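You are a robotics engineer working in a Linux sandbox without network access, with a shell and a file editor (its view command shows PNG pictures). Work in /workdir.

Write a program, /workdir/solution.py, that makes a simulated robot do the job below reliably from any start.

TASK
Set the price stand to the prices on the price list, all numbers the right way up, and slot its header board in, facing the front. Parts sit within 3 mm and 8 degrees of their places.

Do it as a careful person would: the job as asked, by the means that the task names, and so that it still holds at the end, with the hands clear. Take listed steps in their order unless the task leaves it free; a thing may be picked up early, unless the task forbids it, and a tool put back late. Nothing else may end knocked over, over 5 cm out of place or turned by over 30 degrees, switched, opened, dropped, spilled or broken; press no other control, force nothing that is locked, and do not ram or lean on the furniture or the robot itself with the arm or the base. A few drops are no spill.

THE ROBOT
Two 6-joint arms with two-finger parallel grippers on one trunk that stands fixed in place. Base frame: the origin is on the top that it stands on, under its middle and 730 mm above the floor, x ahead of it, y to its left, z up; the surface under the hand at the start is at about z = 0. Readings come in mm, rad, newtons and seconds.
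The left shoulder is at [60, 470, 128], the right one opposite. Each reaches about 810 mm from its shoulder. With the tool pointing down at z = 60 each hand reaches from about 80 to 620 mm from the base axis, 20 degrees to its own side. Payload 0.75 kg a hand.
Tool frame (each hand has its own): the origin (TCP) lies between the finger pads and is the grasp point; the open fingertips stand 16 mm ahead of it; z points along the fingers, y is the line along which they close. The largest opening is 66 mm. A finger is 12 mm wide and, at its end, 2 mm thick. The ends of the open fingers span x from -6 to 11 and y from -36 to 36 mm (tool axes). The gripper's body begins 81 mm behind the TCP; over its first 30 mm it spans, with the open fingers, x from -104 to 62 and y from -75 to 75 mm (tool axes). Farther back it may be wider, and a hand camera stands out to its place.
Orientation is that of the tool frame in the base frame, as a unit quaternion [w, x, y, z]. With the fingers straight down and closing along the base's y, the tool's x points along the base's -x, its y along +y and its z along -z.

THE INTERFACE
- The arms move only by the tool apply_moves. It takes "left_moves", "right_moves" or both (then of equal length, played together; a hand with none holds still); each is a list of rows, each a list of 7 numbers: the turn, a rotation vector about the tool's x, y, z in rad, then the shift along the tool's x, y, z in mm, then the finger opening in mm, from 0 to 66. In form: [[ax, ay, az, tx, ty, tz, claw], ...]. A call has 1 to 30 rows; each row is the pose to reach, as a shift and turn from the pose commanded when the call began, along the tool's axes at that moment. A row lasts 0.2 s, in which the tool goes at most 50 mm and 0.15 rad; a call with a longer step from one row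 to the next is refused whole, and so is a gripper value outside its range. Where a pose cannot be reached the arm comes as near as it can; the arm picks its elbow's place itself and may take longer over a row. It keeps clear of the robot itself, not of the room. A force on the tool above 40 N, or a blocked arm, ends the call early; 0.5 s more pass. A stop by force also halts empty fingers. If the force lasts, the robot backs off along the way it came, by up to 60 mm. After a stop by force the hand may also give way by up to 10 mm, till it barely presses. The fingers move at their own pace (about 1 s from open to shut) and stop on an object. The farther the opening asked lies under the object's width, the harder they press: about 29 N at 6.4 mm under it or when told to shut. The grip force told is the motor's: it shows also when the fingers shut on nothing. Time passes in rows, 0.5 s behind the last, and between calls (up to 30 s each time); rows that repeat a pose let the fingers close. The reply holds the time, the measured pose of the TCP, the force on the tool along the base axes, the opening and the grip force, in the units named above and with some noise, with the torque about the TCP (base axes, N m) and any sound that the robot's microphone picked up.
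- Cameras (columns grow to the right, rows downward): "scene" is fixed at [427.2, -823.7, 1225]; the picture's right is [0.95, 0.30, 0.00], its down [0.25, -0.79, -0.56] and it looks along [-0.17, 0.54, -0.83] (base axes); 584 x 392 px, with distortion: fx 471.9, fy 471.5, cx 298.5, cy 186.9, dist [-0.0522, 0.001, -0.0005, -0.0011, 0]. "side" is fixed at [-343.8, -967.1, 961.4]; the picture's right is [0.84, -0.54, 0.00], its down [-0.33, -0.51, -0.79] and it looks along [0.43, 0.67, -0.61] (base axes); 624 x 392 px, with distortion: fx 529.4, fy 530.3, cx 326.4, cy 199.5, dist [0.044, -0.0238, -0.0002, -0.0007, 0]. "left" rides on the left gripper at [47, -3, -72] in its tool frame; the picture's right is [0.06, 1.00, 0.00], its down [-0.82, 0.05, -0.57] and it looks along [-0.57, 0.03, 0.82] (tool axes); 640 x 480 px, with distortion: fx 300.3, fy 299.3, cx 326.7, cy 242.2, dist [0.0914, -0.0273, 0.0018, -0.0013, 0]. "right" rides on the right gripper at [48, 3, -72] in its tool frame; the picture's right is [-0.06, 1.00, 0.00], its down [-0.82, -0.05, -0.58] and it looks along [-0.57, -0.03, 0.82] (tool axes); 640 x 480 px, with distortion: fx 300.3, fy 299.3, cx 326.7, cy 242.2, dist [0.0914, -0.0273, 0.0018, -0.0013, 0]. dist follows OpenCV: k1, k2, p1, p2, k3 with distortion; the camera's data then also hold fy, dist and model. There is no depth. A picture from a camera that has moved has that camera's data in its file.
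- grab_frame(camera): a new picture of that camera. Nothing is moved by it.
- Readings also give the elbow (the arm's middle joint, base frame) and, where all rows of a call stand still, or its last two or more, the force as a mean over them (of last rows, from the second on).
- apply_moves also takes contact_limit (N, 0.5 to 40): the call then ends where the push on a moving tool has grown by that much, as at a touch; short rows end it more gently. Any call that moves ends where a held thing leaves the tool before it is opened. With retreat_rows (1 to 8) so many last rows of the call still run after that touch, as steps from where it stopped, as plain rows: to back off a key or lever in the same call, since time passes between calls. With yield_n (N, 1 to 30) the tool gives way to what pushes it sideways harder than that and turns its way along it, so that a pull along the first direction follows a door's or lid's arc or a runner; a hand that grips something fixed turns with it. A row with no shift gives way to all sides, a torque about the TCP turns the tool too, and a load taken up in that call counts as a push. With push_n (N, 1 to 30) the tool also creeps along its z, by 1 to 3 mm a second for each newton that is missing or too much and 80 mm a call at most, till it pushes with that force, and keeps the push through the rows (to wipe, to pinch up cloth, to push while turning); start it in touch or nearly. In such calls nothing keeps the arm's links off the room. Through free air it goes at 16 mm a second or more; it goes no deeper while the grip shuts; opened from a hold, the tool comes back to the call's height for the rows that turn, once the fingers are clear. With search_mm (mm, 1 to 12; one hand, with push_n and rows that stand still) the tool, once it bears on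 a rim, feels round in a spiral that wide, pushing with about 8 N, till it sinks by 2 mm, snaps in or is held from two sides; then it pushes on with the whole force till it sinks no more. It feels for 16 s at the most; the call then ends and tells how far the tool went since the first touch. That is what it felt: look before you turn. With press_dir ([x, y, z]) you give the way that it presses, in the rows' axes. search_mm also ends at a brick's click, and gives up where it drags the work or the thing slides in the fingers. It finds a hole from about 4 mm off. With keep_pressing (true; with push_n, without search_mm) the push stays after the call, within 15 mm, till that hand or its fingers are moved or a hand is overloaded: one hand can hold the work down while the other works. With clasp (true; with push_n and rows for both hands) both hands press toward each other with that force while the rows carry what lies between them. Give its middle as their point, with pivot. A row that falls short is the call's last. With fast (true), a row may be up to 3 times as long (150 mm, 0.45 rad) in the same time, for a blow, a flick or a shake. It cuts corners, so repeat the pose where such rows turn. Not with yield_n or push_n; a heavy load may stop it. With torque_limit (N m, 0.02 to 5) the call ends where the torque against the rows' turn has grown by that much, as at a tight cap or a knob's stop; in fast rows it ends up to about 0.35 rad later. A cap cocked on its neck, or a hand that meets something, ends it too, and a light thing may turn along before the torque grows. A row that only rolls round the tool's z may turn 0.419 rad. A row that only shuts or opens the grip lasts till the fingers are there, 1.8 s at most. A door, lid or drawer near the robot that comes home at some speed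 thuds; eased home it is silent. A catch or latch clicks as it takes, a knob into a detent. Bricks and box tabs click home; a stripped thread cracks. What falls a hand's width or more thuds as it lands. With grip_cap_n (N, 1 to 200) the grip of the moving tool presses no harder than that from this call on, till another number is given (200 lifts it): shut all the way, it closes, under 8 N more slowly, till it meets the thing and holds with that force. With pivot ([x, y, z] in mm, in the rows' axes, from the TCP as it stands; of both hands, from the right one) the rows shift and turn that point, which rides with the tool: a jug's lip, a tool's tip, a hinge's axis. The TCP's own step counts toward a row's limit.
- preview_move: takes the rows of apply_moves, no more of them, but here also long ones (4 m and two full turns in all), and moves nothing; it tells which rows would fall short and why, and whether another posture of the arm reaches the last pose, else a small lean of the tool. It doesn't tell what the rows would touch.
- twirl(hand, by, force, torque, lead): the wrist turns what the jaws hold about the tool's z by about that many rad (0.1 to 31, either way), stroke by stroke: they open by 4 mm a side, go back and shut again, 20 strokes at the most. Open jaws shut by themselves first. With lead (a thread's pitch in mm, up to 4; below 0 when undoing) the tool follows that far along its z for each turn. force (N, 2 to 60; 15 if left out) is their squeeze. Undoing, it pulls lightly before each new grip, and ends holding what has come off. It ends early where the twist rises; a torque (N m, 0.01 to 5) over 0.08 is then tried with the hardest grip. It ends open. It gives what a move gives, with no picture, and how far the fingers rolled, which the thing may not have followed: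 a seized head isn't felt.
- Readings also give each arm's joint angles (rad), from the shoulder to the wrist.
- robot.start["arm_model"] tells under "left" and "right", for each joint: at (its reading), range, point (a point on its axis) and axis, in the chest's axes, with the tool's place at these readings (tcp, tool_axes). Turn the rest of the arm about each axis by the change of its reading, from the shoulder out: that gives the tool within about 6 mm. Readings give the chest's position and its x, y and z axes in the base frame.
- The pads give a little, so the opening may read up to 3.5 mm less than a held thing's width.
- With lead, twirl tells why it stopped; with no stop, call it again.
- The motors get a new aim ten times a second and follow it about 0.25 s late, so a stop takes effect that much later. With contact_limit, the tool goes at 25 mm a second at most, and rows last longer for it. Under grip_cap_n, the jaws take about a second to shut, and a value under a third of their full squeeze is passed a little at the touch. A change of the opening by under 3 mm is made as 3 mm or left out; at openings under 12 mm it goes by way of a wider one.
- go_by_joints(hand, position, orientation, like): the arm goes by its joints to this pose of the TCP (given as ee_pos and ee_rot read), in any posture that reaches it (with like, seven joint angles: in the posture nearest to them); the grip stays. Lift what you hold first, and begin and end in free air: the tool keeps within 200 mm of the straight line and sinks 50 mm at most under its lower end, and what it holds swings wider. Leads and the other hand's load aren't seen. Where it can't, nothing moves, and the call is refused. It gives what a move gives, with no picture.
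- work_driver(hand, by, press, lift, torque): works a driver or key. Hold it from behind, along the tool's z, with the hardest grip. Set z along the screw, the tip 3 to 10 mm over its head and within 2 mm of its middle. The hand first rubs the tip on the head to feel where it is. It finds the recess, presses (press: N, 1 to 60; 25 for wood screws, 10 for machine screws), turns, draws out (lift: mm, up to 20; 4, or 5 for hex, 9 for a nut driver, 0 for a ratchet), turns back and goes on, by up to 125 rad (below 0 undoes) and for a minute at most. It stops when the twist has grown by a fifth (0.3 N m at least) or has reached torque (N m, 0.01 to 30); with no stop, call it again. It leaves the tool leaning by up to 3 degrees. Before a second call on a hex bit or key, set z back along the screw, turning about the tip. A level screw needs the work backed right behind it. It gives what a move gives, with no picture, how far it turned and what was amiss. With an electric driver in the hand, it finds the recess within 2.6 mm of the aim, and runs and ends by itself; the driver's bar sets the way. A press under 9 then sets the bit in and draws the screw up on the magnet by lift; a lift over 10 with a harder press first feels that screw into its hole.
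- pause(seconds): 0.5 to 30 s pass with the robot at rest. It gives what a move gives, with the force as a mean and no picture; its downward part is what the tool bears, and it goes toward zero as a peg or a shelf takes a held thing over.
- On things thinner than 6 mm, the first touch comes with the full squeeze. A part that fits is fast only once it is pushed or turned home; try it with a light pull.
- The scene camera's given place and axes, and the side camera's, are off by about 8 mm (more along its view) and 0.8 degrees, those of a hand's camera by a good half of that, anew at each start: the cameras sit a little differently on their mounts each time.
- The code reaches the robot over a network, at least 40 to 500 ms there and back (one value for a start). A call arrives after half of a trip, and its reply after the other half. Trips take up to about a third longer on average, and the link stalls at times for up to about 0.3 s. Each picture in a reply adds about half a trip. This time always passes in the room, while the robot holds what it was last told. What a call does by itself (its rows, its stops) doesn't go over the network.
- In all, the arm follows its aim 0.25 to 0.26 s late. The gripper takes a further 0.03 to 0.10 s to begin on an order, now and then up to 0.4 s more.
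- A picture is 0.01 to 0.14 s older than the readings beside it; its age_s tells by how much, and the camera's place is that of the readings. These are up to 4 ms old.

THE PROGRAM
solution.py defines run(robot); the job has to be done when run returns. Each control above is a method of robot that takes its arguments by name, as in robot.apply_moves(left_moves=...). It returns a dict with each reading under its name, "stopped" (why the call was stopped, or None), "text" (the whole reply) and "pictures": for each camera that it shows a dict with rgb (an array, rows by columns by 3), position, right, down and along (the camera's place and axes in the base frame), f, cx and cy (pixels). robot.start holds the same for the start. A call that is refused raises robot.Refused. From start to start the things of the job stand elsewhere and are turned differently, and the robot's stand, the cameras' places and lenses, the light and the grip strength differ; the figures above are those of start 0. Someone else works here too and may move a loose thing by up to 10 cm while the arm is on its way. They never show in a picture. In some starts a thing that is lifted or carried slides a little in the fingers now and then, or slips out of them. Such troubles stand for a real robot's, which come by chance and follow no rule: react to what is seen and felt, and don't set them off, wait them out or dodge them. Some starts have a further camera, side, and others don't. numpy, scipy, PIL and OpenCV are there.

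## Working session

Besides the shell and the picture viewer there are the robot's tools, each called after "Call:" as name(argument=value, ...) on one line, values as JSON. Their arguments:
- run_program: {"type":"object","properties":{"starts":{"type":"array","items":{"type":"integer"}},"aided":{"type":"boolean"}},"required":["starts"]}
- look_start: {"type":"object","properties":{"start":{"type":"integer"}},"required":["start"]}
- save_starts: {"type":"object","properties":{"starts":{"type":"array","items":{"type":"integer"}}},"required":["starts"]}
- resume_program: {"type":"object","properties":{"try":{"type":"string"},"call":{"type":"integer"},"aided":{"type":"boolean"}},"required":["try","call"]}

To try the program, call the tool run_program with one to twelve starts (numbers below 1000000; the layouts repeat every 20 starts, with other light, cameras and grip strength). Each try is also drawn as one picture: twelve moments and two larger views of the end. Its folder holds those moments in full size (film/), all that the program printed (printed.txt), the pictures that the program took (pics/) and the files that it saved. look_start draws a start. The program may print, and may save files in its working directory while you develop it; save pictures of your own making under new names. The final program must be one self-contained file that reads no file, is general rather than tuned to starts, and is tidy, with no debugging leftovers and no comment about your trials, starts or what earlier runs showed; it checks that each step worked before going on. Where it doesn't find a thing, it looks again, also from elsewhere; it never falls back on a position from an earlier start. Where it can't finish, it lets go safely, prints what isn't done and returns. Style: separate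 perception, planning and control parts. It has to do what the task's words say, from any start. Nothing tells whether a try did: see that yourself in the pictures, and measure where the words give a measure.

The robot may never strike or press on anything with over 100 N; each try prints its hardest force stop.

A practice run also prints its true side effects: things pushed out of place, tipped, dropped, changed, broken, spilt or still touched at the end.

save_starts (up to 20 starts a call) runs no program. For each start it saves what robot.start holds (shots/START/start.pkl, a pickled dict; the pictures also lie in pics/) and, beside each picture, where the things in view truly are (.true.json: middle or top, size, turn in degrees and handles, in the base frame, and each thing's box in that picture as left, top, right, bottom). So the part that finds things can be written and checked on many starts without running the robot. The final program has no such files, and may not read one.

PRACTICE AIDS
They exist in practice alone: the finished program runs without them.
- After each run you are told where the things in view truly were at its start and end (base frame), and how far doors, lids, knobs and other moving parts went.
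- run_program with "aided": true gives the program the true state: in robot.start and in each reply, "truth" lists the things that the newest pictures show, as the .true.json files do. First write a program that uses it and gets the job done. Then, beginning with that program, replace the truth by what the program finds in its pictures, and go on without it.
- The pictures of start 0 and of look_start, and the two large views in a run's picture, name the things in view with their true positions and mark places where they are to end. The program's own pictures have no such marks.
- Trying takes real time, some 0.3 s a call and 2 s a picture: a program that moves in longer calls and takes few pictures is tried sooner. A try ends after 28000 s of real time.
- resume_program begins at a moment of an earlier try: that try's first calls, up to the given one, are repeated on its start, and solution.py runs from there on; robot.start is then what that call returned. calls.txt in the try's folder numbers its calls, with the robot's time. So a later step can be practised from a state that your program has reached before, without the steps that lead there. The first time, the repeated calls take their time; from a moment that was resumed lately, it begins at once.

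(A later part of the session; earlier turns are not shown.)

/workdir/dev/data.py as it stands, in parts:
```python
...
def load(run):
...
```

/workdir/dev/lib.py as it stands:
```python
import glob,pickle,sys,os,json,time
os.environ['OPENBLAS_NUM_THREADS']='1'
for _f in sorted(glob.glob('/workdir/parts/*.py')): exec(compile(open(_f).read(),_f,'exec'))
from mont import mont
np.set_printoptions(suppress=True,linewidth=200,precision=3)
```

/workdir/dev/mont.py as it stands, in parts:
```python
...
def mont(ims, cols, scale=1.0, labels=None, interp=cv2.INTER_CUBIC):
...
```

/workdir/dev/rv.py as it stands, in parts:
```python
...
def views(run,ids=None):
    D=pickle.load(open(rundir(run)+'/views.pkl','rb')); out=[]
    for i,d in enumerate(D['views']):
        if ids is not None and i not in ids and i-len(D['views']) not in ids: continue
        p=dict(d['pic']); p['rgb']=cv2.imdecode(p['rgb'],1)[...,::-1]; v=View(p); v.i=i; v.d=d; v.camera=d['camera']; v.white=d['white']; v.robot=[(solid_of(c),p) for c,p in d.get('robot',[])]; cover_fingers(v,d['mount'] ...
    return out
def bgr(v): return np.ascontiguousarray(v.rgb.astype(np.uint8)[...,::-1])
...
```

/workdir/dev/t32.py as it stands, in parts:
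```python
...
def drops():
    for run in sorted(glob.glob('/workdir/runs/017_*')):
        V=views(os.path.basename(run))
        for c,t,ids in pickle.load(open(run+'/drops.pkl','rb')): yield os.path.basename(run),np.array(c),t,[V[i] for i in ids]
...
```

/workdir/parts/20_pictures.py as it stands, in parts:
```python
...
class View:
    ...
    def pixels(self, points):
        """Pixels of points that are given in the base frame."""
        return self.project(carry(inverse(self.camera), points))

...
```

Call:
run_program(starts=[500,501,502,503,504,505,506,507,508,509,512,514], aided=true)

```text
start 500: the program ran to its end; ended at 117 s after 51 calls; force stops 0; side effects: none; picture: runs/022_start500/film.png
truly, at the start (base frame, mm): price stand middle [329.0, -97.0, 28.0], turned -78.0 degrees; number two block middle [184.0, -419.0, 16.0], turned -116.0 degrees; number seven block middle [298.0, -343.0, 16.0], turned 0.0 degrees; number zero block middle [335.0, -399.0, 16.0], turned -75.0 degrees; number three block middle [402.0, 139.0, 16.0], turned -47.0 degrees; number two block middle [151.0, -19.0, 16.0], turned 171.0 degrees; number zero block middle [130.0, -197.0, 16.0], turned 35.0 degrees; number eight block middle [393.0, 73.0, 16.0], turned -100.0 degrees; number six block middle [281.0, 70.0, 16.0], turned 38.0 degrees; number zero block middle [109.0, 132.0, 16.0], turned 12.0 degrees; number one block middle [170.0, -329.0, 16.0], turned 18.0 degrees; number zero block middle [455.0, 97.0, 16.0], turned -162.0 degrees; number eight block middle [223.0, -277.0, 16.0], turned -74.0 degrees; number zero block middle [362.0, -324.0, 16.0], turned -123.0 degrees; header board middle [449.0, -383.0, 39.0], turned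 -95.0 degrees; matcha bonbon middle [356.0, -511.0, 14.0], turned -90.0 degrees
truly, at the end (base frame, mm): price stand middle [329.0, -97.0, 28.0], turned -78.0 degrees; number two block middle [184.0, -419.0, 16.0], turned -116.0 degrees; number seven block middle [298.0, -343.0, 16.0], turned 0.0 degrees; number zero block middle [335.0, -399.0, 16.0], turned -75.0 degrees; number three block middle [402.0, 139.0, 16.0], turned -47.0 degrees; number two block middle [151.0, -19.0, 16.0], turned 171.0 degrees; number zero block middle [130.0, -197.0, 16.0], turned 35.0 degrees; number eight block middle [393.0, 73.0, 16.0], turned -100.0 degrees; number six block middle [281.0, 70.0, 16.0], turned 38.0 degrees; number zero block middle [109.0, 132.0, 16.0], turned 12.0 degrees; number one block middle [170.0, -329.0, 16.0], turned 18.0 degrees; number zero block middle [455.0, 97.0, 16.0], turned -162.0 degrees; number eight block middle [223.0, -277.0, 16.0], turned -74.0 degrees; number zero block middle [362.0, -324.0, 16.0], turned -123.0 degrees; header board middle [447.0, -384.0, 39.0], turned -95.0 degrees; header holder middle [448.0, -383.0, 9.0], turned -95.0 degrees

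start 501: the program ran to its end; ended at 133 s after 55 calls; force stops 0; side effects: none; picture: runs/022_start501/film.png
truly, at the start (base frame, mm): price stand middle [355.0, 11.0, 28.0], turned 175.0 degrees; number two block middle [185.0, -182.0, 16.0], turned -98.0 degrees; number seven block middle [274.0, -226.0, 16.0], turned 22.0 degrees; number zero block middle [241.0, -291.0, 16.0], turned -69.0 degrees; number three block middle [158.0, 222.0, 16.0], turned -68.0 degrees; number two block middle [153.0, 86.0, 16.0], turned -161.0 degrees; number zero block middle [199.0, -105.0, 16.0], turned 11.0 degrees; number eight block middle [363.0, 169.0, 16.0], turned -91.0 degrees; number six block middle [202.0, 156.0, 16.0], turned -23.0 degrees; number zero block middle [324.0, 285.0, 16.0], turned -31.0 degrees; number one block middle [225.0, -159.0, 16.0], turned -3.0 degrees; number zero block middle [439.0, 235.0, 16.0], turned -166.0 degrees; number eight block middle [293.0, -159.0, 16.0], turned -124.0 degrees; number zero block middle [330.0, -261.0, 16.0], turned -57.0 degrees; header board middle [433.0, -233.0, 39.0], turned -79.0 degrees; header holder middle [433.0, -233.0, 9.0], turned -79.0 degrees
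truly, at the end (base frame, mm): price stand middle [355.0, 11.0, 28.0], turned 175.0 degrees; number two block middle [185.0, -182.0, 16.0], turned -98.0 degrees; number seven block middle [274.0, -226.0, 16.0], turned 22.0 degrees; number zero block middle [241.0, -291.0, 16.0], turned -69.0 degrees; number three block middle [158.0, 222.0, 16.0], turned -68.0 degrees; number two block middle [153.0, 86.0, 16.0], turned -161.0 degrees; number zero block middle [199.0, -105.0, 16.0], turned 11.0 degrees; number eight block middle [363.0, 169.0, 16.0], turned -91.0 degrees; number six block middle [202.0, 156.0, 16.0], turned -23.0 degrees; number zero block middle [324.0, 285.0, 16.0], turned -31.0 degrees; number one block middle [225.0, -159.0, 16.0], turned -3.0 degrees; number zero block middle [439.0, 235.0, 16.0], turned -166.0 degrees; number eight block middle [293.0, -166.0, 16.0], turned -119.0 degrees; number zero block middle [330.0, -261.0, 16.0], turned -57.0 degrees; header board middle [350.0, -126.0, 18.0], turned 176.0 degrees; number nine block middle [345.0, -165.0, 16.0], turned -90.0 degrees

start 502: the program ran to its end; ended at 139 s after 57 calls; force stops 0; side effects: none; picture: runs/022_start502/film.png
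truly, at the start (base frame, mm): price stand middle [275.0, -7.0, 28.0], turned -80.0 degrees; number two block middle [126.0, -278.0, 16.0], turned -97.0 degrees; number seven block middle [357.0, -275.0, 16.0], turned -11.0 degrees; number zero block middle [401.0, -326.0, 16.0], turned -96.0 degrees; number three block middle [403.0, 242.0, 16.0], turned -46.0 degrees; number two block middle [269.0, 158.0, 16.0], turned -175.0 degrees; number zero block middle [230.0, -175.0, 16.0], turned -9.0 degrees; number eight block middle [337.0, 174.0, 16.0], turned -86.0 degrees; number six block middle [178.0, 163.0, 16.0], turned 26.0 degrees; number zero block middle [175.0, 271.0, 16.0], turned -9.0 degrees; number one block middle [146.0, -208.0, 16.0], turned -38.0 degrees; number zero block middle [400.0, 150.0, 16.0], turned 172.0 degrees; number eight block middle [298.0, -209.0, 16.0], turned -123.0 degrees; number zero block middle [242.0, -248.0, 16.0], turned -99.0 degrees; header board middle [528.0, -222.0, 39.0], turned -58.0 degrees; price list middle [560.0, 94.0, 133.0], turned -95.0 degrees
truly, at the end (base frame, mm): price stand middle [275.0, -7.0, 28.0], turned -80.0 degrees; number two block middle [126.0, -278.0, 16.0], turned -97.0 degrees; number seven block middle [357.0, -275.0, 16.0], turned -11.0 degrees; number zero block middle [401.0, -326.0, 16.0], turned -96.0 degrees; number three block middle [403.0, 242.0, 16.0], turned -46.0 degrees; number two block middle [269.0, 158.0, 16.0], turned -175.0 degrees; number zero block middle [230.0, -175.0, 16.0], turned -9.0 degrees; number eight block middle [337.0, 174.0, 16.0], turned -86.0 degrees; number six block middle [178.0, 163.0, 16.0], turned 26.0 degrees; number zero block middle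 [175.0, 271.0, 16.0], turned -9.0 degrees; number one block middle [146.0, -208.0, 16.0], turned -38.0 degrees; number zero block middle [400.0, 150.0, 16.0], turned 172.0 degrees; number eight block middle [298.0, -209.0, 16.0], turned -123.0 degrees; number zero block middle [242.0, -248.0, 16.0], turned -99.0 degrees; header board middle [390.0, -24.0, 58.0], turned 167.0 degrees; number nine block middle [345.0, -165.0, 16.0], turned -89.0 degrees

start 503: the program ran to its end; ended at 153 s after 58 calls; force stops 0; side effects: none; picture: runs/022_start503/film.png
truly, at the start (base frame, mm): price stand middle [336.0, 52.0, 28.0], turned -79.0 degrees; number two block middle [176.0, -160.0, 16.0], turned -122.0 degrees; number seven block middle [402.0, -104.0, 16.0], turned -2.0 degrees; number zero block middle [231.0, -217.0, 16.0], turned -88.0 degrees; number three block middle [169.0, 281.0, 16.0], turned -46.0 degrees; number two block middle [169.0, 196.0, 16.0], turned -171.0 degrees; number zero block middle [167.0, -67.0, 16.0], turned 18.0 degrees; number eight block middle [319.0, 227.0, 16.0], turned -81.0 degrees; number six block middle [262.0, 214.0, 16.0], turned 47.0 degrees; number zero block middle [206.0, 375.0, 16.0], turned 0.0 degrees; number one block middle [327.0, -235.0, 16.0], turned -8.0 degrees; number zero block middle [443.0, 227.0, 16.0], turned 174.0 degrees; number eight block middle [292.0, -132.0, 16.0], turned -128.0 degrees; number zero block middle [444.0, -115.0, 16.0], turned -113.0 degrees; header board middle [427.0, -226.0, 39.0], turned -98.0 degrees; number nine block middle [345.0, -115.0, 16.0], turned -89.0 degrees
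truly, at the end (base frame, mm): price stand middle [336.0, 52.0, 28.0], turned -79.0 degrees; number two block middle [176.0, -160.0, 16.0], turned -122.0 degrees; number seven block middle [402.0, -104.0, 16.0], turned -2.0 degrees; number zero block middle [231.0, -217.0, 16.0], turned -88.0 degrees; number three block middle [169.0, 281.0, 16.0], turned -46.0 degrees; number two block middle [169.0, 196.0, 16.0], turned -171.0 degrees; number zero block middle [167.0, -67.0, 16.0], turned 18.0 degrees; number eight block middle [319.0, 227.0, 16.0], turned -81.0 degrees; number six block middle [262.0, 214.0, 16.0], turned 47.0 degrees; number zero block middle [206.0, 375.0, 16.0], turned 0.0 degrees; number one block middle [327.0, -235.0, 16.0], turned -8.0 degrees; number zero block middle [443.0, 227.0, 16.0], turned 174.0 degrees; number eight block middle [292.0, -132.0, 16.0], turned -128.0 degrees; number zero block middle [444.0, -115.0, 16.0], turned -113.0 degrees; header board middle [430.0, 73.0, 59.0], turned -78.0 degrees; white bonbon middle [300.0, -417.0, 14.0], turned -89.0 degrees

start 504: the program ran to its end; ended at 128 s after 52 calls; force stops 0; side effects: none; picture: runs/022_start504/film.png
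truly, at the start (base frame, mm): price stand middle [349.0, 39.0, 28.0], turned 8.0 degrees; number two block middle [176.0, -118.0, 16.0], turned -51.0 degrees; number seven block middle [197.0, -70.0, 16.0], turned 10.0 degrees; number zero block middle [272.0, -181.0, 16.0], turned -94.0 degrees; number three block middle [340.0, 355.0, 16.0], turned -66.0 degrees; number two block middle [296.0, 235.0, 16.0], turned -175.0 degrees; number zero block middle [153.0, -46.0, 16.0], turned 19.0 degrees; number eight block middle [395.0, 197.0, 16.0], turned -105.0 degrees; number six block middle [199.0, 131.0, 16.0], turned 14.0 degrees; number zero block middle [117.0, 329.0, 16.0], turned 26.0 degrees; number one block middle [135.0, -174.0, 16.0], turned 12.0 degrees; number zero block middle [406.0, 292.0, 16.0], turned -150.0 degrees; number eight block middle [266.0, -131.0, 16.0], turned -84.0 degrees; number zero block middle [340.0, -215.0, 16.0], turned -103.0 degrees; header board middle [424.0, -207.0, 39.0], turned -81.0 degrees; number nine block middle [345.0, -115.0, 16.0], turned -89.0 degrees
truly, at the end (base frame, mm): price stand middle [349.0, 39.0, 28.0], turned 8.0 degrees; number two block middle [176.0, -118.0, 16.0], turned -51.0 degrees; number seven block middle [197.0, -70.0, 16.0], turned 10.0 degrees; number zero block middle [272.0, -181.0, 16.0], turned -94.0 degrees; number three block middle [340.0, 355.0, 16.0], turned -66.0 degrees; number two block middle [296.0, 235.0, 16.0], turned -175.0 degrees; number zero block middle [153.0, -46.0, 16.0], turned 19.0 degrees; number eight block middle [395.0, 197.0, 16.0], turned -105.0 degrees; number six block middle [199.0, 131.0, 16.0], turned 14.0 degrees; number zero block middle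 [117.0, 329.0, 16.0], turned 26.0 degrees; number one block middle [135.0, -174.0, 16.0], turned 12.0 degrees; number zero block middle [406.0, 292.0, 16.0], turned -150.0 degrees; number eight block middle [266.0, -131.0, 16.0], turned -84.0 degrees; number zero block middle [340.0, -215.0, 16.0], turned -103.0 degrees; header board middle [384.0, -138.0, 34.0], turned -86.0 degrees; number nine block middle [345.0, -115.0, 16.0], turned -89.0 degrees

start 505: the program ran to its end; ended at 125 s after 52 calls; force stops 0; side effects: none; picture: runs/022_start505/film.png
truly, at the start (base frame, mm): price stand middle [291.0, 90.0, 28.0], turned -83.0 degrees; number two block middle [104.0, -149.0, 16.0], turned -78.0 degrees; number seven block middle [179.0, -95.0, 16.0], turned -21.0 degrees; number zero block middle [370.0, -211.0, 16.0], turned -65.0 degrees; number three block middle [174.0, 319.0, 16.0], turned -51.0 degrees; number two block middle [396.0, 310.0, 16.0], turned -172.0 degrees; number zero block middle [230.0, -62.0, 16.0], turned 5.0 degrees; number eight block middle [376.0, 259.0, 16.0], turned -50.0 degrees; number six block middle [129.0, 128.0, 16.0], turned -19.0 degrees; number zero block middle [127.0, 255.0, 16.0], turned 27.0 degrees; number one block middle [246.0, -163.0, 16.0], turned 15.0 degrees; number zero block middle [327.0, 308.0, 16.0], turned -174.0 degrees; number eight block middle [299.0, -68.0, 16.0], turned -93.0 degrees; number zero block middle [424.0, -100.0, 16.0], turned -106.0 degrees; header board middle [515.0, -130.0, 39.0], turned -115.0 degrees; number nine block middle [345.0, -65.0, 16.0], turned -89.0 degrees
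truly, at the end (base frame, mm): price stand middle [291.0, 90.0, 28.0], turned -83.0 degrees; number two block middle [104.0, -149.0, 16.0], turned -78.0 degrees; number seven block middle [179.0, -95.0, 16.0], turned -21.0 degrees; number zero block middle [370.0, -211.0, 16.0], turned -65.0 degrees; number three block middle [174.0, 319.0, 16.0], turned -51.0 degrees; number two block middle [396.0, 310.0, 16.0], turned -172.0 degrees; number zero block middle [230.0, -62.0, 16.0], turned 5.0 degrees; number eight block middle [376.0, 259.0, 16.0], turned -50.0 degrees; number six block middle [129.0, 128.0, 16.0], turned -19.0 degrees; number zero block middle [127.0, 255.0, 16.0], turned 27.0 degrees; number one block middle [246.0, -163.0, 16.0], turned 15.0 degrees; number zero block middle [327.0, 308.0, 16.0], turned -174.0 degrees; number eight block middle [299.0, -68.0, 16.0], turned -93.0 degrees; number zero block middle [424.0, -100.0, 16.0], turned -106.0 degrees; header board middle [513.0, -132.0, 39.0], turned -115.0 degrees; header holder middle [515.0, -131.0, 9.0], turned -115.0 degrees

start 506: the program ran to its end; ended at 135 s after 57 calls; force stops 0; side effects: none; picture: runs/022_start506/film.png
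truly, at the start (base frame, mm): price stand middle [343.0, 0.0, 28.0], turned -102.0 degrees; number two block middle [133.0, -284.0, 16.0], turned -105.0 degrees; number seven block middle [299.0, -226.0, 16.0], turned 2.0 degrees; number zero block middle [189.0, -271.0, 16.0], turned -105.0 degrees; number three block middle [389.0, 310.0, 16.0], turned -60.0 degrees; number two block middle [286.0, 180.0, 16.0], turned 139.0 degrees; number zero block middle [113.0, -96.0, 16.0], turned 0.0 degrees; number eight block middle [453.0, 176.0, 16.0], turned -88.0 degrees; number six block middle [180.0, 152.0, 16.0], turned -18.0 degrees; number zero block middle [101.0, 269.0, 16.0], turned 19.0 degrees; number one block middle [163.0, -120.0, 16.0], turned -18.0 degrees; number zero block middle [398.0, 235.0, 16.0], turned -168.0 degrees; number eight block middle [173.0, -59.0, 16.0], turned -60.0 degrees; number zero block middle [354.0, -227.0, 16.0], turned -110.0 degrees; header board middle [436.0, -272.0, 39.0], turned -89.0 degrees; number nine block middle [345.0, -165.0, 16.0], turned -89.0 degrees
truly, at the end (base frame, mm): price stand middle [343.0, 0.0, 28.0], turned -102.0 degrees; number two block middle [133.0, -284.0, 16.0], turned -105.0 degrees; number seven block middle [299.0, -226.0, 16.0], turned 2.0 degrees; number zero block middle [189.0, -271.0, 16.0], turned -105.0 degrees; number three block middle [389.0, 310.0, 16.0], turned -60.0 degrees; number two block middle [286.0, 180.0, 16.0], turned 139.0 degrees; number zero block middle [113.0, -96.0, 16.0], turned 0.0 degrees; number eight block middle [453.0, 176.0, 16.0], turned -88.0 degrees; number six block middle [180.0, 152.0, 16.0], turned -18.0 degrees; number zero block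 middle [101.0, 269.0, 16.0], turned 19.0 degrees; number one block middle [163.0, -120.0, 16.0], turned -18.0 degrees; number zero block middle [398.0, 235.0, 16.0], turned -168.0 degrees; number eight block middle [173.0, -59.0, 16.0], turned -60.0 degrees; number zero block middle [354.0, -227.0, 16.0], turned -110.0 degrees; header board middle [437.0, -19.0, 75.0], turned -102.0 degrees; number four block middle [285.0, 225.0, 16.0], turned -2.0 degrees

start 507: the program ran to its end; ended at 126 s after 52 calls; force stops 0; side effects: price block was pushed out of place; picture: runs/022_start507/film.png
truly, at the start (base frame, mm): price stand middle [345.0, 5.0, 28.0], turned 171.0 degrees; number two block middle [177.0, -250.0, 16.0], turned -118.0 degrees; number seven block middle [285.0, -216.0, 16.0], turned 22.0 degrees; number zero block middle [300.0, -325.0, 16.0], turned -61.0 degrees; number three block middle [360.0, 276.0, 16.0], turned -87.0 degrees; number two block middle [156.0, 34.0, 16.0], turned 160.0 degrees; number zero block middle [172.0, -73.0, 16.0], turned 23.0 degrees; number eight block middle [351.0, 164.0, 16.0], turned -95.0 degrees; number six block middle [113.0, 81.0, 16.0], turned 40.0 degrees; number zero block middle [179.0, 296.0, 16.0], turned 42.0 degrees; number one block middle [240.0, -230.0, 16.0], turned 14.0 degrees; number zero block middle [347.0, 213.0, 16.0], turned 138.0 degrees; number eight block middle [193.0, -153.0, 16.0], turned -78.0 degrees; number zero block middle [330.0, -227.0, 16.0], turned -96.0 degrees; header board middle [422.0, -240.0, 39.0], turned -100.0 degrees; number four block middle [285.0, 225.0, 16.0], turned -2.0 degrees
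truly, at the end (base frame, mm): price stand middle [345.0, 5.0, 28.0], turned 171.0 degrees; number two block middle [177.0, -250.0, 16.0], turned -118.0 degrees; number seven block middle [264.0, -231.0, 16.0], turned 85.0 degrees; number zero block middle [300.0, -325.0, 16.0], turned -61.0 degrees; number three block middle [360.0, 276.0, 16.0], turned -87.0 degrees; number two block middle [156.0, 34.0, 16.0], turned 160.0 degrees; number zero block middle [172.0, -73.0, 16.0], turned 23.0 degrees; number eight block middle [351.0, 164.0, 16.0], turned -95.0 degrees; number six block middle [113.0, 81.0, 16.0], turned 40.0 degrees; number zero block middle [179.0, 296.0, 16.0], turned 42.0 degrees; number one block middle [237.0, -231.0, 16.0], turned 4.0 degrees; number zero block middle [347.0, 213.0, 16.0], turned 138.0 degrees; number eight block middle [193.0, -153.0, 16.0], turned -78.0 degrees; number zero block middle [330.0, -227.0, 16.0], turned -96.0 degrees; header board middle [360.0, -168.0, 23.0], turned 175.0 degrees; number nine block middle [353.0, -139.0, 16.0], turned -43.0 degrees

start 508: the program ran to its end; ended at 164 s after 65 calls; force stops 0; side effects: none; picture: runs/022_start508/film.png
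truly, at the start (base frame, mm): price stand middle [332.0, -87.0, 28.0], turned -93.0 degrees; number two block middle [280.0, -429.0, 16.0], turned -122.0 degrees; number seven block middle [154.0, -237.0, 16.0], turned -21.0 degrees; number zero block middle [411.0, -257.0, 16.0], turned -89.0 degrees; number three block middle [354.0, 194.0, 16.0], turned -113.0 degrees; number two block middle [276.0, 71.0, 16.0], turned 144.0 degrees; number zero block middle [135.0, -126.0, 16.0], turned -8.0 degrees; number eight block middle [395.0, 73.0, 16.0], turned -104.0 degrees; number six block middle [352.0, 66.0, 16.0], turned 17.0 degrees; number zero block middle [287.0, 179.0, 16.0], turned -24.0 degrees; number one block middle [273.0, -375.0, 16.0], turned -18.0 degrees; number zero block middle [418.0, 140.0, 16.0], turned -176.0 degrees; number eight block middle [280.0, -250.0, 16.0], turned -104.0 degrees; number zero block middle [270.0, -308.0, 16.0], turned -112.0 degrees; header board middle [426.0, -365.0, 39.0], turned -86.0 degrees; header holder middle [426.0, -365.0, 9.0], turned -86.0 degrees
truly, at the end (base frame, mm): price stand middle [332.0, -87.0, 28.0], turned -93.0 degrees; number two block middle [280.0, -429.0, 16.0], turned -122.0 degrees; number seven block middle [154.0, -237.0, 16.0], turned -21.0 degrees; number zero block middle [411.0, -257.0, 16.0], turned -89.0 degrees; number three block middle [354.0, 194.0, 16.0], turned -113.0 degrees; number two block middle [276.0, 71.0, 16.0], turned 144.0 degrees; number zero block middle [135.0, -126.0, 16.0], turned -8.0 degrees; number eight block middle [395.0, 73.0, 16.0], turned -104.0 degrees; number six block middle [352.0, 66.0, 16.0], turned 17.0 degrees; number zero block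 middle [287.0, 179.0, 16.0], turned -24.0 degrees; number one block middle [273.0, -375.0, 16.0], turned -18.0 degrees; number zero block middle [418.0, 140.0, 16.0], turned -176.0 degrees; number eight block middle [280.0, -250.0, 16.0], turned -104.0 degrees; number zero block middle [270.0, -308.0, 16.0], turned -112.0 degrees; header board middle [429.0, -111.0, 82.0], turned -93.0 degrees; price list middle [586.0, -157.0, 133.0], turned -93.0 degrees

start 509: the program ran to its end; ended at 124 s after 53 calls; force stops 0; side effects: none; picture: runs/022_start509/film.png
truly, at the start (base frame, mm): price stand middle [324.0, -1.0, 28.0], turned -72.0 degrees; number two block middle [140.0, -242.0, 16.0], turned -104.0 degrees; number seven block middle [269.0, -217.0, 16.0], turned 6.0 degrees; number zero block middle [339.0, -290.0, 16.0], turned -89.0 degrees; number three block middle [393.0, 201.0, 16.0], turned -68.0 degrees; number two block middle [298.0, 174.0, 16.0], turned 176.0 degrees; number zero block middle [88.0, -47.0, 16.0], turned 1.0 degrees; number eight block middle [349.0, 183.0, 16.0], turned -91.0 degrees; number six block middle [128.0, 97.0, 16.0], turned 20.0 degrees; number zero block middle [285.0, 323.0, 16.0], turned -28.0 degrees; number one block middle [128.0, -127.0, 16.0], turned -5.0 degrees; number zero block middle [324.0, 273.0, 16.0], turned 150.0 degrees; number eight block middle [250.0, -172.0, 16.0], turned -88.0 degrees; number zero block middle [345.0, -205.0, 16.0], turned -100.0 degrees; header board middle [413.0, -272.0, 39.0], turned -83.0 degrees; number nine block middle [345.0, -165.0, 16.0], turned -89.0 degrees
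truly, at the end (base frame, mm): price stand middle [324.0, -1.0, 28.0], turned -72.0 degrees; number two block middle [140.0, -242.0, 16.0], turned -104.0 degrees; number seven block middle [269.0, -217.0, 16.0], turned 6.0 degrees; number zero block middle [339.0, -290.0, 16.0], turned -89.0 degrees; number three block middle [393.0, 201.0, 16.0], turned -68.0 degrees; number two block middle [298.0, 174.0, 16.0], turned 176.0 degrees; number zero block middle [88.0, -47.0, 16.0], turned 1.0 degrees; number eight block middle [349.0, 183.0, 16.0], turned -91.0 degrees; number six block middle [128.0, 97.0, 16.0], turned 20.0 degrees; number zero block middle [285.0, 323.0, 16.0], turned -28.0 degrees; number one block middle [128.0, -127.0, 16.0], turned -5.0 degrees; number zero block middle [324.0, 273.0, 16.0], turned 150.0 degrees; number eight block middle [250.0, -172.0, 16.0], turned -88.0 degrees; number zero block middle [345.0, -205.0, 16.0], turned -100.0 degrees; header board middle [412.0, -266.0, 44.0], turned -84.0 degrees; header holder middle [413.0, -273.0, 9.0], turned -83.0 degrees

start 512: the program ran to its end; ended at 139 s after 52 calls; force stops 0; side effects: none; picture: runs/022_start512/film.png
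truly, at the start (base frame, mm): price stand middle [363.0, 64.0, 28.0], turned -95.0 degrees; number two block middle [144.0, -181.0, 16.0], turned -64.0 degrees; number seven block middle [165.0, -91.0, 16.0], turned 36.0 degrees; number zero block middle [258.0, -226.0, 16.0], turned -75.0 degrees; number three block middle [279.0, 355.0, 16.0], turned -64.0 degrees; number two block middle [400.0, 224.0, 16.0], turned 150.0 degrees; number zero block middle [212.0, -45.0, 16.0], turned 17.0 degrees; number eight block middle [348.0, 232.0, 16.0], turned -76.0 degrees; number six block middle [125.0, 123.0, 16.0], turned 46.0 degrees; number zero block middle [97.0, 241.0, 16.0], turned -33.0 degrees; number one block middle [243.0, -160.0, 16.0], turned -24.0 degrees; number zero block middle [290.0, 231.0, 16.0], turned -165.0 degrees; number eight block middle [290.0, -135.0, 16.0], turned -127.0 degrees; number zero block middle [302.0, -83.0, 16.0], turned -90.0 degrees; header board middle [434.0, -215.0, 39.0], turned -122.0 degrees; number nine block middle [345.0, -115.0, 16.0], turned -89.0 degrees
truly, at the end (base frame, mm): price stand middle [363.0, 64.0, 28.0], turned -95.0 degrees; number two block middle [144.0, -181.0, 16.0], turned -64.0 degrees; number seven block middle [165.0, -91.0, 16.0], turned 36.0 degrees; number zero block middle [258.0, -226.0, 16.0], turned -75.0 degrees; number three block middle [279.0, 355.0, 16.0], turned -64.0 degrees; number two block middle [400.0, 224.0, 16.0], turned 150.0 degrees; number zero block middle [212.0, -45.0, 16.0], turned 17.0 degrees; number eight block middle [348.0, 232.0, 16.0], turned -76.0 degrees; number six block middle [125.0, 123.0, 16.0], turned 46.0 degrees; number zero block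 middle [97.0, 241.0, 16.0], turned -33.0 degrees; number one block middle [243.0, -160.0, 16.0], turned -24.0 degrees; number zero block middle [290.0, 231.0, 16.0], turned -165.0 degrees; number eight block middle [290.0, -135.0, 16.0], turned -127.0 degrees; number zero block middle [302.0, -83.0, 16.0], turned -90.0 degrees; header board middle [392.0, -177.0, 12.0], turned -120.0 degrees; number nine block middle [345.0, -115.0, 16.0], turned -89.0 degrees

start 514: the program ran to its end; ended at 141 s after 55 calls; force stops 0; side effects: none; picture: runs/022_start514/film.png
truly, at the start (base frame, mm): price stand middle [357.0, -11.0, 28.0], turned 83.0 degrees; number two block middle [168.0, -307.0, 16.0], turned -55.0 degrees; number seven block middle [265.0, -216.0, 16.0], turned 7.0 degrees; number zero block middle [303.0, -295.0, 16.0], turned -132.0 degrees; number three block middle [177.0, 241.0, 16.0], turned -85.0 degrees; number two block middle [174.0, 120.0, 16.0], turned -172.0 degrees; number zero block middle [161.0, -129.0, 16.0], turned 37.0 degrees; number eight block middle [308.0, 153.0, 16.0], turned -47.0 degrees; number six block middle [181.0, 176.0, 16.0], turned 22.0 degrees; number zero block middle [222.0, 277.0, 16.0], turned 33.0 degrees; number one block middle [235.0, -268.0, 16.0], turned -11.0 degrees; number zero block middle [439.0, 178.0, 16.0], turned -159.0 degrees; number eight block middle [277.0, -163.0, 16.0], turned -82.0 degrees; number zero block middle [345.0, -239.0, 16.0], turned -77.0 degrees; header board middle [418.0, -254.0, 39.0], turned -90.0 degrees; number nine block middle [345.0, -165.0, 16.0], turned -89.0 degrees
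truly, at the end (base frame, mm): price stand middle [357.0, -11.0, 28.0], turned 83.0 degrees; number two block middle [168.0, -307.0, 16.0], turned -55.0 degrees; number seven block middle [265.0, -216.0, 16.0], turned 7.0 degrees; number zero block middle [303.0, -295.0, 16.0], turned -132.0 degrees; number three block middle [177.0, 241.0, 16.0], turned -85.0 degrees; number two block middle [174.0, 120.0, 16.0], turned -172.0 degrees; number zero block middle [161.0, -129.0, 16.0], turned 37.0 degrees; number eight block middle [308.0, 153.0, 16.0], turned -47.0 degrees; number six block middle [181.0, 176.0, 16.0], turned 22.0 degrees; number zero block middle [222.0, 277.0, 16.0], turned 33.0 degrees; number one block middle [235.0, -268.0, 16.0], turned -11.0 degrees; number zero block middle [439.0, 178.0, 16.0], turned -159.0 degrees; number eight block middle [277.0, -163.0, 16.0], turned -82.0 degrees; number zero block middle [345.0, -239.0, 16.0], turned -77.0 degrees; header board middle [261.0, 1.0, 75.0], turned 83.0 degrees; number four block middle [285.0, 225.0, 16.0], turned -2.0 degrees
```

```bash
cd /workdir/dev && cat > t42.py <<'E'
from rv import *
def bdrops():
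    for f in sorted(glob.glob('/workdir/runs/0[2-9]*/drops.pkl')):
        run=os.path.basename(os.path.dirname(f))
        for c,t,ids in pickle.load(open(f,'rb')): yield run,np.array(c),t,views(run,ids)
if __name__=='__main__':
    out=[];l=[]
    for n,(run,c,t,V) in enumerate(bdrops()):
        if n<int(sys.argv[1]): continue
        print(n,run,c,t['yaw'],t.get('tilt'),t['near'].round(),len(V))
        for v in (V[1:]+V)[:2]:
            x,y=v.pixels(c); out.append(cv2.getRectSubPix(bgr(v),(280,230),(float(x),float(y)))); l.append(f"{n}")
    cv2.imwrite('/workdir/v/a.png',mont(out,6,.85,l))
E
python3 t42.py 0
```

```text
0 022_start500 [ 447. -384.   39.] -95.0 0 [ 443. -392.   20.] 4
1 022_start501 [ 350. -126.   18.] 176.0 121 [ 367. -111.   20.] 4
2 022_start502 [390. -24.  58.] 167.0 102 [ 443. -110.   20.] 4
3 022_start503 [430.  73.  59.] -78.0 90 [437.  31.  20.] 4
4 022_start504 [ 384. -138.   34.] -86.0 3 [ 371. -142.   20.] 4
5 022_start505 [ 513. -132.   39.] -115.0 3 [ 498. -162.   20.] 4
6 022_start506 [437. -19.  75.] -102.0 0 [429. -91.  20.] 4
7 022_start507 [ 360. -168.   23.] 175.0 70 [ 359. -135.   20.] 4
8 022_start508 [ 429. -111.   82.] -93.0 8 [428. -94.  20.] 4
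9 022_start509 [ 412. -266.   44.] -84.0 5 [ 417. -253.   20.] 4
10 022_start512 [ 392. -177.   12.] -120.0 107 [ 423. -170.   20.] 4
11 022_start514 [261.   1.  75.] 83.0 0 [276.  -8.  20.] 4
```

View /workdir/v/a.png

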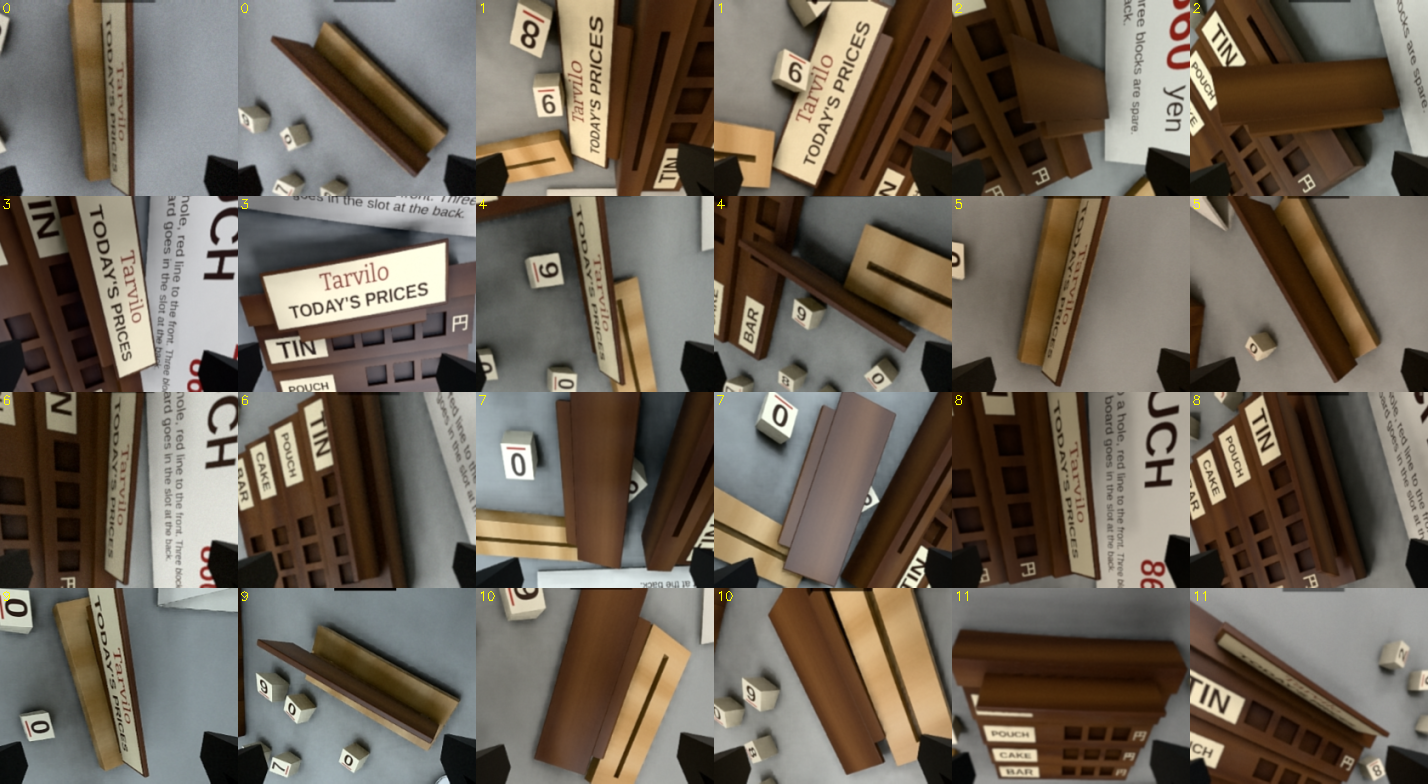

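```bash
cd /workdir && wc -l parts/*.py && cat build.sh && cat parts/75_board.py parts/90_run.py
```

```text
    18 parts/00_head.py
   230 parts/10_geometry.py
   301 parts/20_pictures.py
    41 parts/25_hand.py
    97 parts/30_stand.py
    34 parts/35_glyphs.py
   131 parts/36_blocks.py
   150 parts/37_list.py
   107 parts/38_strays.py
    38 parts/39_table.py
   187 parts/40_world.py
   200 parts/45_scene.py
   248 parts/50_planning.py
    44 parts/55_handover.py
   188 parts/60_control.py
   143 parts/65_worker.py
    39 parts/68_setter.py
   212 parts/70_job.py
   174 parts/75_board.py
    22 parts/90_run.py
  2604 total
#!/bin/bash
# build.sh [final]
cd /workdir
python3 - "$@" <<'P'
import glob,sys
s='\n\n'.join(open(f).read().rstrip('\n')+'\n' for f in sorted(glob.glob('parts/*.py')))
if 'final' not in sys.argv: s+=open('dev/debug.py').read()
for a in sys.argv[1:]:
    if a.endswith('.py'): s+=open(a).read()
open('solution.py','w').write(s); compile(s,'s','exec'); print(len(s.split('\n')),'lines')
P
# ======================================================================
# The job: slotting the header board in
# ======================================================================

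class BoardSetter(Setter):
    """Brings the header board into its slot, with the free hand's camera looking on."""

    HOLDS, LEAVING_GAPS = BOARD_HOLDS, PINCHING

    def undone(self):
        return [] if SLOT in self.scene.seated else [f"the {BOARD.NAME}"]

    def watch(self, hand, place, doubt):
        """Has a free hand photograph the board's face, and returns the Fit or None."""
        worker, scene = self.worker, self.scene
        for side in [None] * (hand not in worker.parked) + [0, 35, -35, 60, -60]:
            with suppress(Setback):
                if side is not None:
                    sight = place[:3, :3] @ turn((0, 0, side * DEG)) @ (0, 0.85, -0.53)
                    worker.face(hand, carry(place, (0, 0, 25)), sight, 250, (0, 0.05, 1))
                worker.look(hand)
                fit = scene.track(BOARD, scene.views(1)[0], place, doubt + spread(1, 3), (24, 16, 10, 6, 3, 2))
                if fit:
                    return fit
        return None

    def along_top(self, place, doubt, reaches):
        """The board's place, corrected sideways by its upper edge in the latest picture; None if it isn't there."""
        view = self.scene.views(1)[0]
        fit = self.scene.track(BOARD_TOP, view, place, doubt + spread(0.3, 0.5), reaches)
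        if fit is None:
            return None
        unsure = spread_about(shift(0, 0, BOARD.HEIGHT), (10, 10, 0.1), (30, 0.1, 30))
        return blend(place, doubt, view.camera @ fit.seen_as, fit.information_with(unsure))[0]

    def measure_load(self, hand):
        """Finds how the board lies in the hand, and returns the stand's place as seen from
        that hand; None unless both cameras see the stand."""
        scene, load = self.scene, hand.load
        place = hand.tool @ load.in_hand
        doubt = spread_about(load.pad, (0.3, 10, 0.5), (6, 0.4, 6))
        fit = self.watch(self.worker.other(hand), place, doubt)
        if fit is None:
            raise Setback("the board's face can't be seen")
        from_other = inverse(scene.views(1)[0].camera @ fit.seen_as)
        stands = [scene.stand_as_last_seen()]
        self.worker.look(hand)
        stands.append(scene.stand_as_last_seen())
        linked = all(stand is not None for stand in stands)
        seen = stands[1] @ inverse(from_other @ stands[0]) if linked else inverse(from_other)
        unsure = (spread_about(shift(0, 0, 37), (3, 0.2, 1), 0.4 if linked else 3)
                  + doubt_of(fit.seen_as, spread(0, (0, 0, 5))))
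        place, doubt = blend(hand.tool @ load.in_hand, doubt, seen, fit.information_with(unsure))
        better = self.along_top(place, doubt, (6, 3, 2))
        load.in_hand = inverse(hand.tool) @ (place if better is None else better)
        return stands[1] if linked else None

    def straddle(self, hand, place, grip, way):
        """Comes from the direction `way` to a hold on the board, and pinches it."""
        self.worker.travel(hand, shift(*50 * way) @ place @ grip.hold.tool, grip.opening)
        self.worker.look(hand)
        place = self.along_top(place, spread((0.5, 0.5, 3), (4, 5, 2)), (20, 12, 6, 3, 2))
        if place is None:
            raise Setback("the board has gone")
        tool = place @ grip.hold.tool
        hand.follow([shift(*distance * way) @ tool for distance in (45, 40)])
        if hand.follow([shift(*distance * way) @ tool for distance in (30, 20, 10, 0)], contact_limit=15):
            hand.steer(tool)
        if close(hand.tool, tool, 4, 3):
            hand.set_fingers(0)
        if not 2.5 < hand.width < 6.5:
            self.withdraw(hand, grip.opening, way)
            raise Setback("the board wasn't gripped")
        in_hand = inverse(grip.hold.tool)
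        in_hand[[0, 2], 3] = (inverse(hand.tool) @ place)[[0, 2], 3]
        hand.load = Load(BOARD, in_hand, hand.width)

    @staticmethod
    def withdraw(hand, opening, way):
        hand.set_fingers(opening)
        hand.follow([shift(*distance * way) @ hand.tool for distance in (4, 15, 30, 45, 55)])

    def plan(self, takes):
        room = self.room(BOARD)
        leaves = self.grips(room, self.scene.stand @ STAND.seat(SLOT), PINCHING)
        direct = direct_transfer(takes, leaves)
        plan = direct if direct and direct.cost < 4 else handed_transfer(room, takes, leaves) or direct
        if plan is None:
            raise Stuck("the board or its slot is out of reach")
        return plan

    def take(self):
        """Draws the board out of its holder and gets it into a hand that can slot it in."""
        worker, scene = self.worker, self.scene
        place = scene.fixtures[BOARD].place
        worker.look_at(carry(place, (0, 0, 35)), unit(place[:3, 1] - UP), 230)
        if scene.as_last_seen(scene.fixtures[BOARD]) is None:
            worker.locate(BOARD, place[:3, 3])
        thing = scene.fixtures[BOARD]
        plan = self.plan(self.grips(self.room(BOARD), thing.place, PINCHING))
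        hand = worker.hand_of(plan.take)
        self.tried.append((hand.model, thing.place @ plan.take.hold.tool))
        worker.park(worker.other(hand))
        self.straddle(hand, thing.place, plan.take, UP)
        scene.fixtures.pop(BOARD).present = False
        hand.rise(35)
        if plan.via is not None:
            self.hand_over(hand, plan)

    def hand_over(self, hand, plan):
        worker, other = self.worker, self.worker.other(hand)
        worker.go(hand, plan.via @ inverse(hand.load.in_hand))
        with suppress(Setback):
            self.measure_load(hand)
        place = hand.tool @ hand.load.in_hand
        self.straddle(other, place, plan.leave, -(place @ plan.leave.hold.tool)[:3, 2])
        self.withdraw(hand, ASTRIDE, -hand.tool[:3, 2])
        worker.park(hand)

    def insert(self, hand):
        worker, scene = self.worker, self.scene
        worker.go(hand, raised(scene.stand @ STAND.SLOT_MOUTH, 32) @ hand.load.hold.tool)
        for _ in range(12):
            stand = self.measure_load(hand)
            if stand is None:
                hand.rise(40)
                worker.locate(STAND, scene.stand[:3, 3])
                return
            mouth, seat, place = stand @ STAND.SLOT_MOUTH, stand @ STAND.seat(SLOT), hand.tool @ hand.load.in_hand
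            grip = self.leaving(hand, seat)
            if grip is None or not close(place, mouth, 50, 15):
                break
            if close(place, seat, 3, 2):
                self.let_go(hand, grip.opening)
                scene.seated[SLOT] = BOARD
                return
            if place[2, 3] > mouth[2, 3] + 15:
                hand.home_in(mouth @ inverse(hand.load.in_hand), 6)
            elif place[2, 3] > mouth[2, 3] + 1 and close(place, mouth, 12, 1):
                hand.steer(raised(mouth, 2) @ inverse(hand.load.in_hand))
                if not self.sink(hand, mouth, STAND.SLOT_DEPTH):
                    hand.rise(30)
            else:
                hand.rise(35)
        raise Setback("the board didn't go in")

    def put_aside(self, hand):
        """Lowers the board into its holder again, or else onto the bare table, and lets go."""
        room, spots = self.room(), self.scene.table.bare_spots()
        on_table = (flat_pose(x, y, yaw) for x, y in spots for yaw in np.arange(0, 360, 45) * DEG)
        for place in itertools.chain((self.scene.holder_place @ flat_pose(0, 0, yaw) for yaw in (0, math.pi)),
                                     (place for place in on_table
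                                      if room.clearance([(BOARD.solid, place, 0.0)], table=False) > 20)):
            if grip := self.leaving(hand, place, room):
                tool = place @ hand.load.hold.tool
                self.worker.go(hand, raised(tool, 45))
                hand.home_in(tool, 14)
                hand.feel_down(tool, (2.5, 4))
                self.let_go(hand, grip.opening)
                return

    def run(self):
        for _ in range(12):
            if SLOT in self.scene.seated:
                return
            hand = next((hand for hand in self.worker.hands if hand.load), None)
            with suppress(Setback, Dropped):
                if hand is None:
                    self.take()
                elif self.leaving(hand, self.scene.stand @ STAND.seat(SLOT)):
                    self.insert(hand)
                else:
                    self.hand_over(hand, self.plan([Grip(hand.model, hand.load.hold, ASTRIDE, 0.0)]))
        raise Stuck("too many steps have failed")
# ======================================================================
# The job as a whole
# ======================================================================

def run(robot):
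    worker = Worker(robot)
    blocks, board = BlockSetter(worker), BoardSetter(worker)
    troubles = (Setback, Dropped, Stuck, robot.Refused)
    try:
        worker.survey()
        blocks.prices = worker.read_prices()
        blocks.run()
        board.run()
    except troubles as reason:
        for hand in worker.hands:
            with suppress(*troubles):
                if hand.load:
                    (board if hand.load.kind is BOARD else blocks).put_aside(hand)
        print(f"Stopped because {reason}. Not done: {', '.join(blocks.undone() + board.undone())}.")
    for hand in worker.hands:
        with suppress(*troubles):
            worker.park(hand)
```

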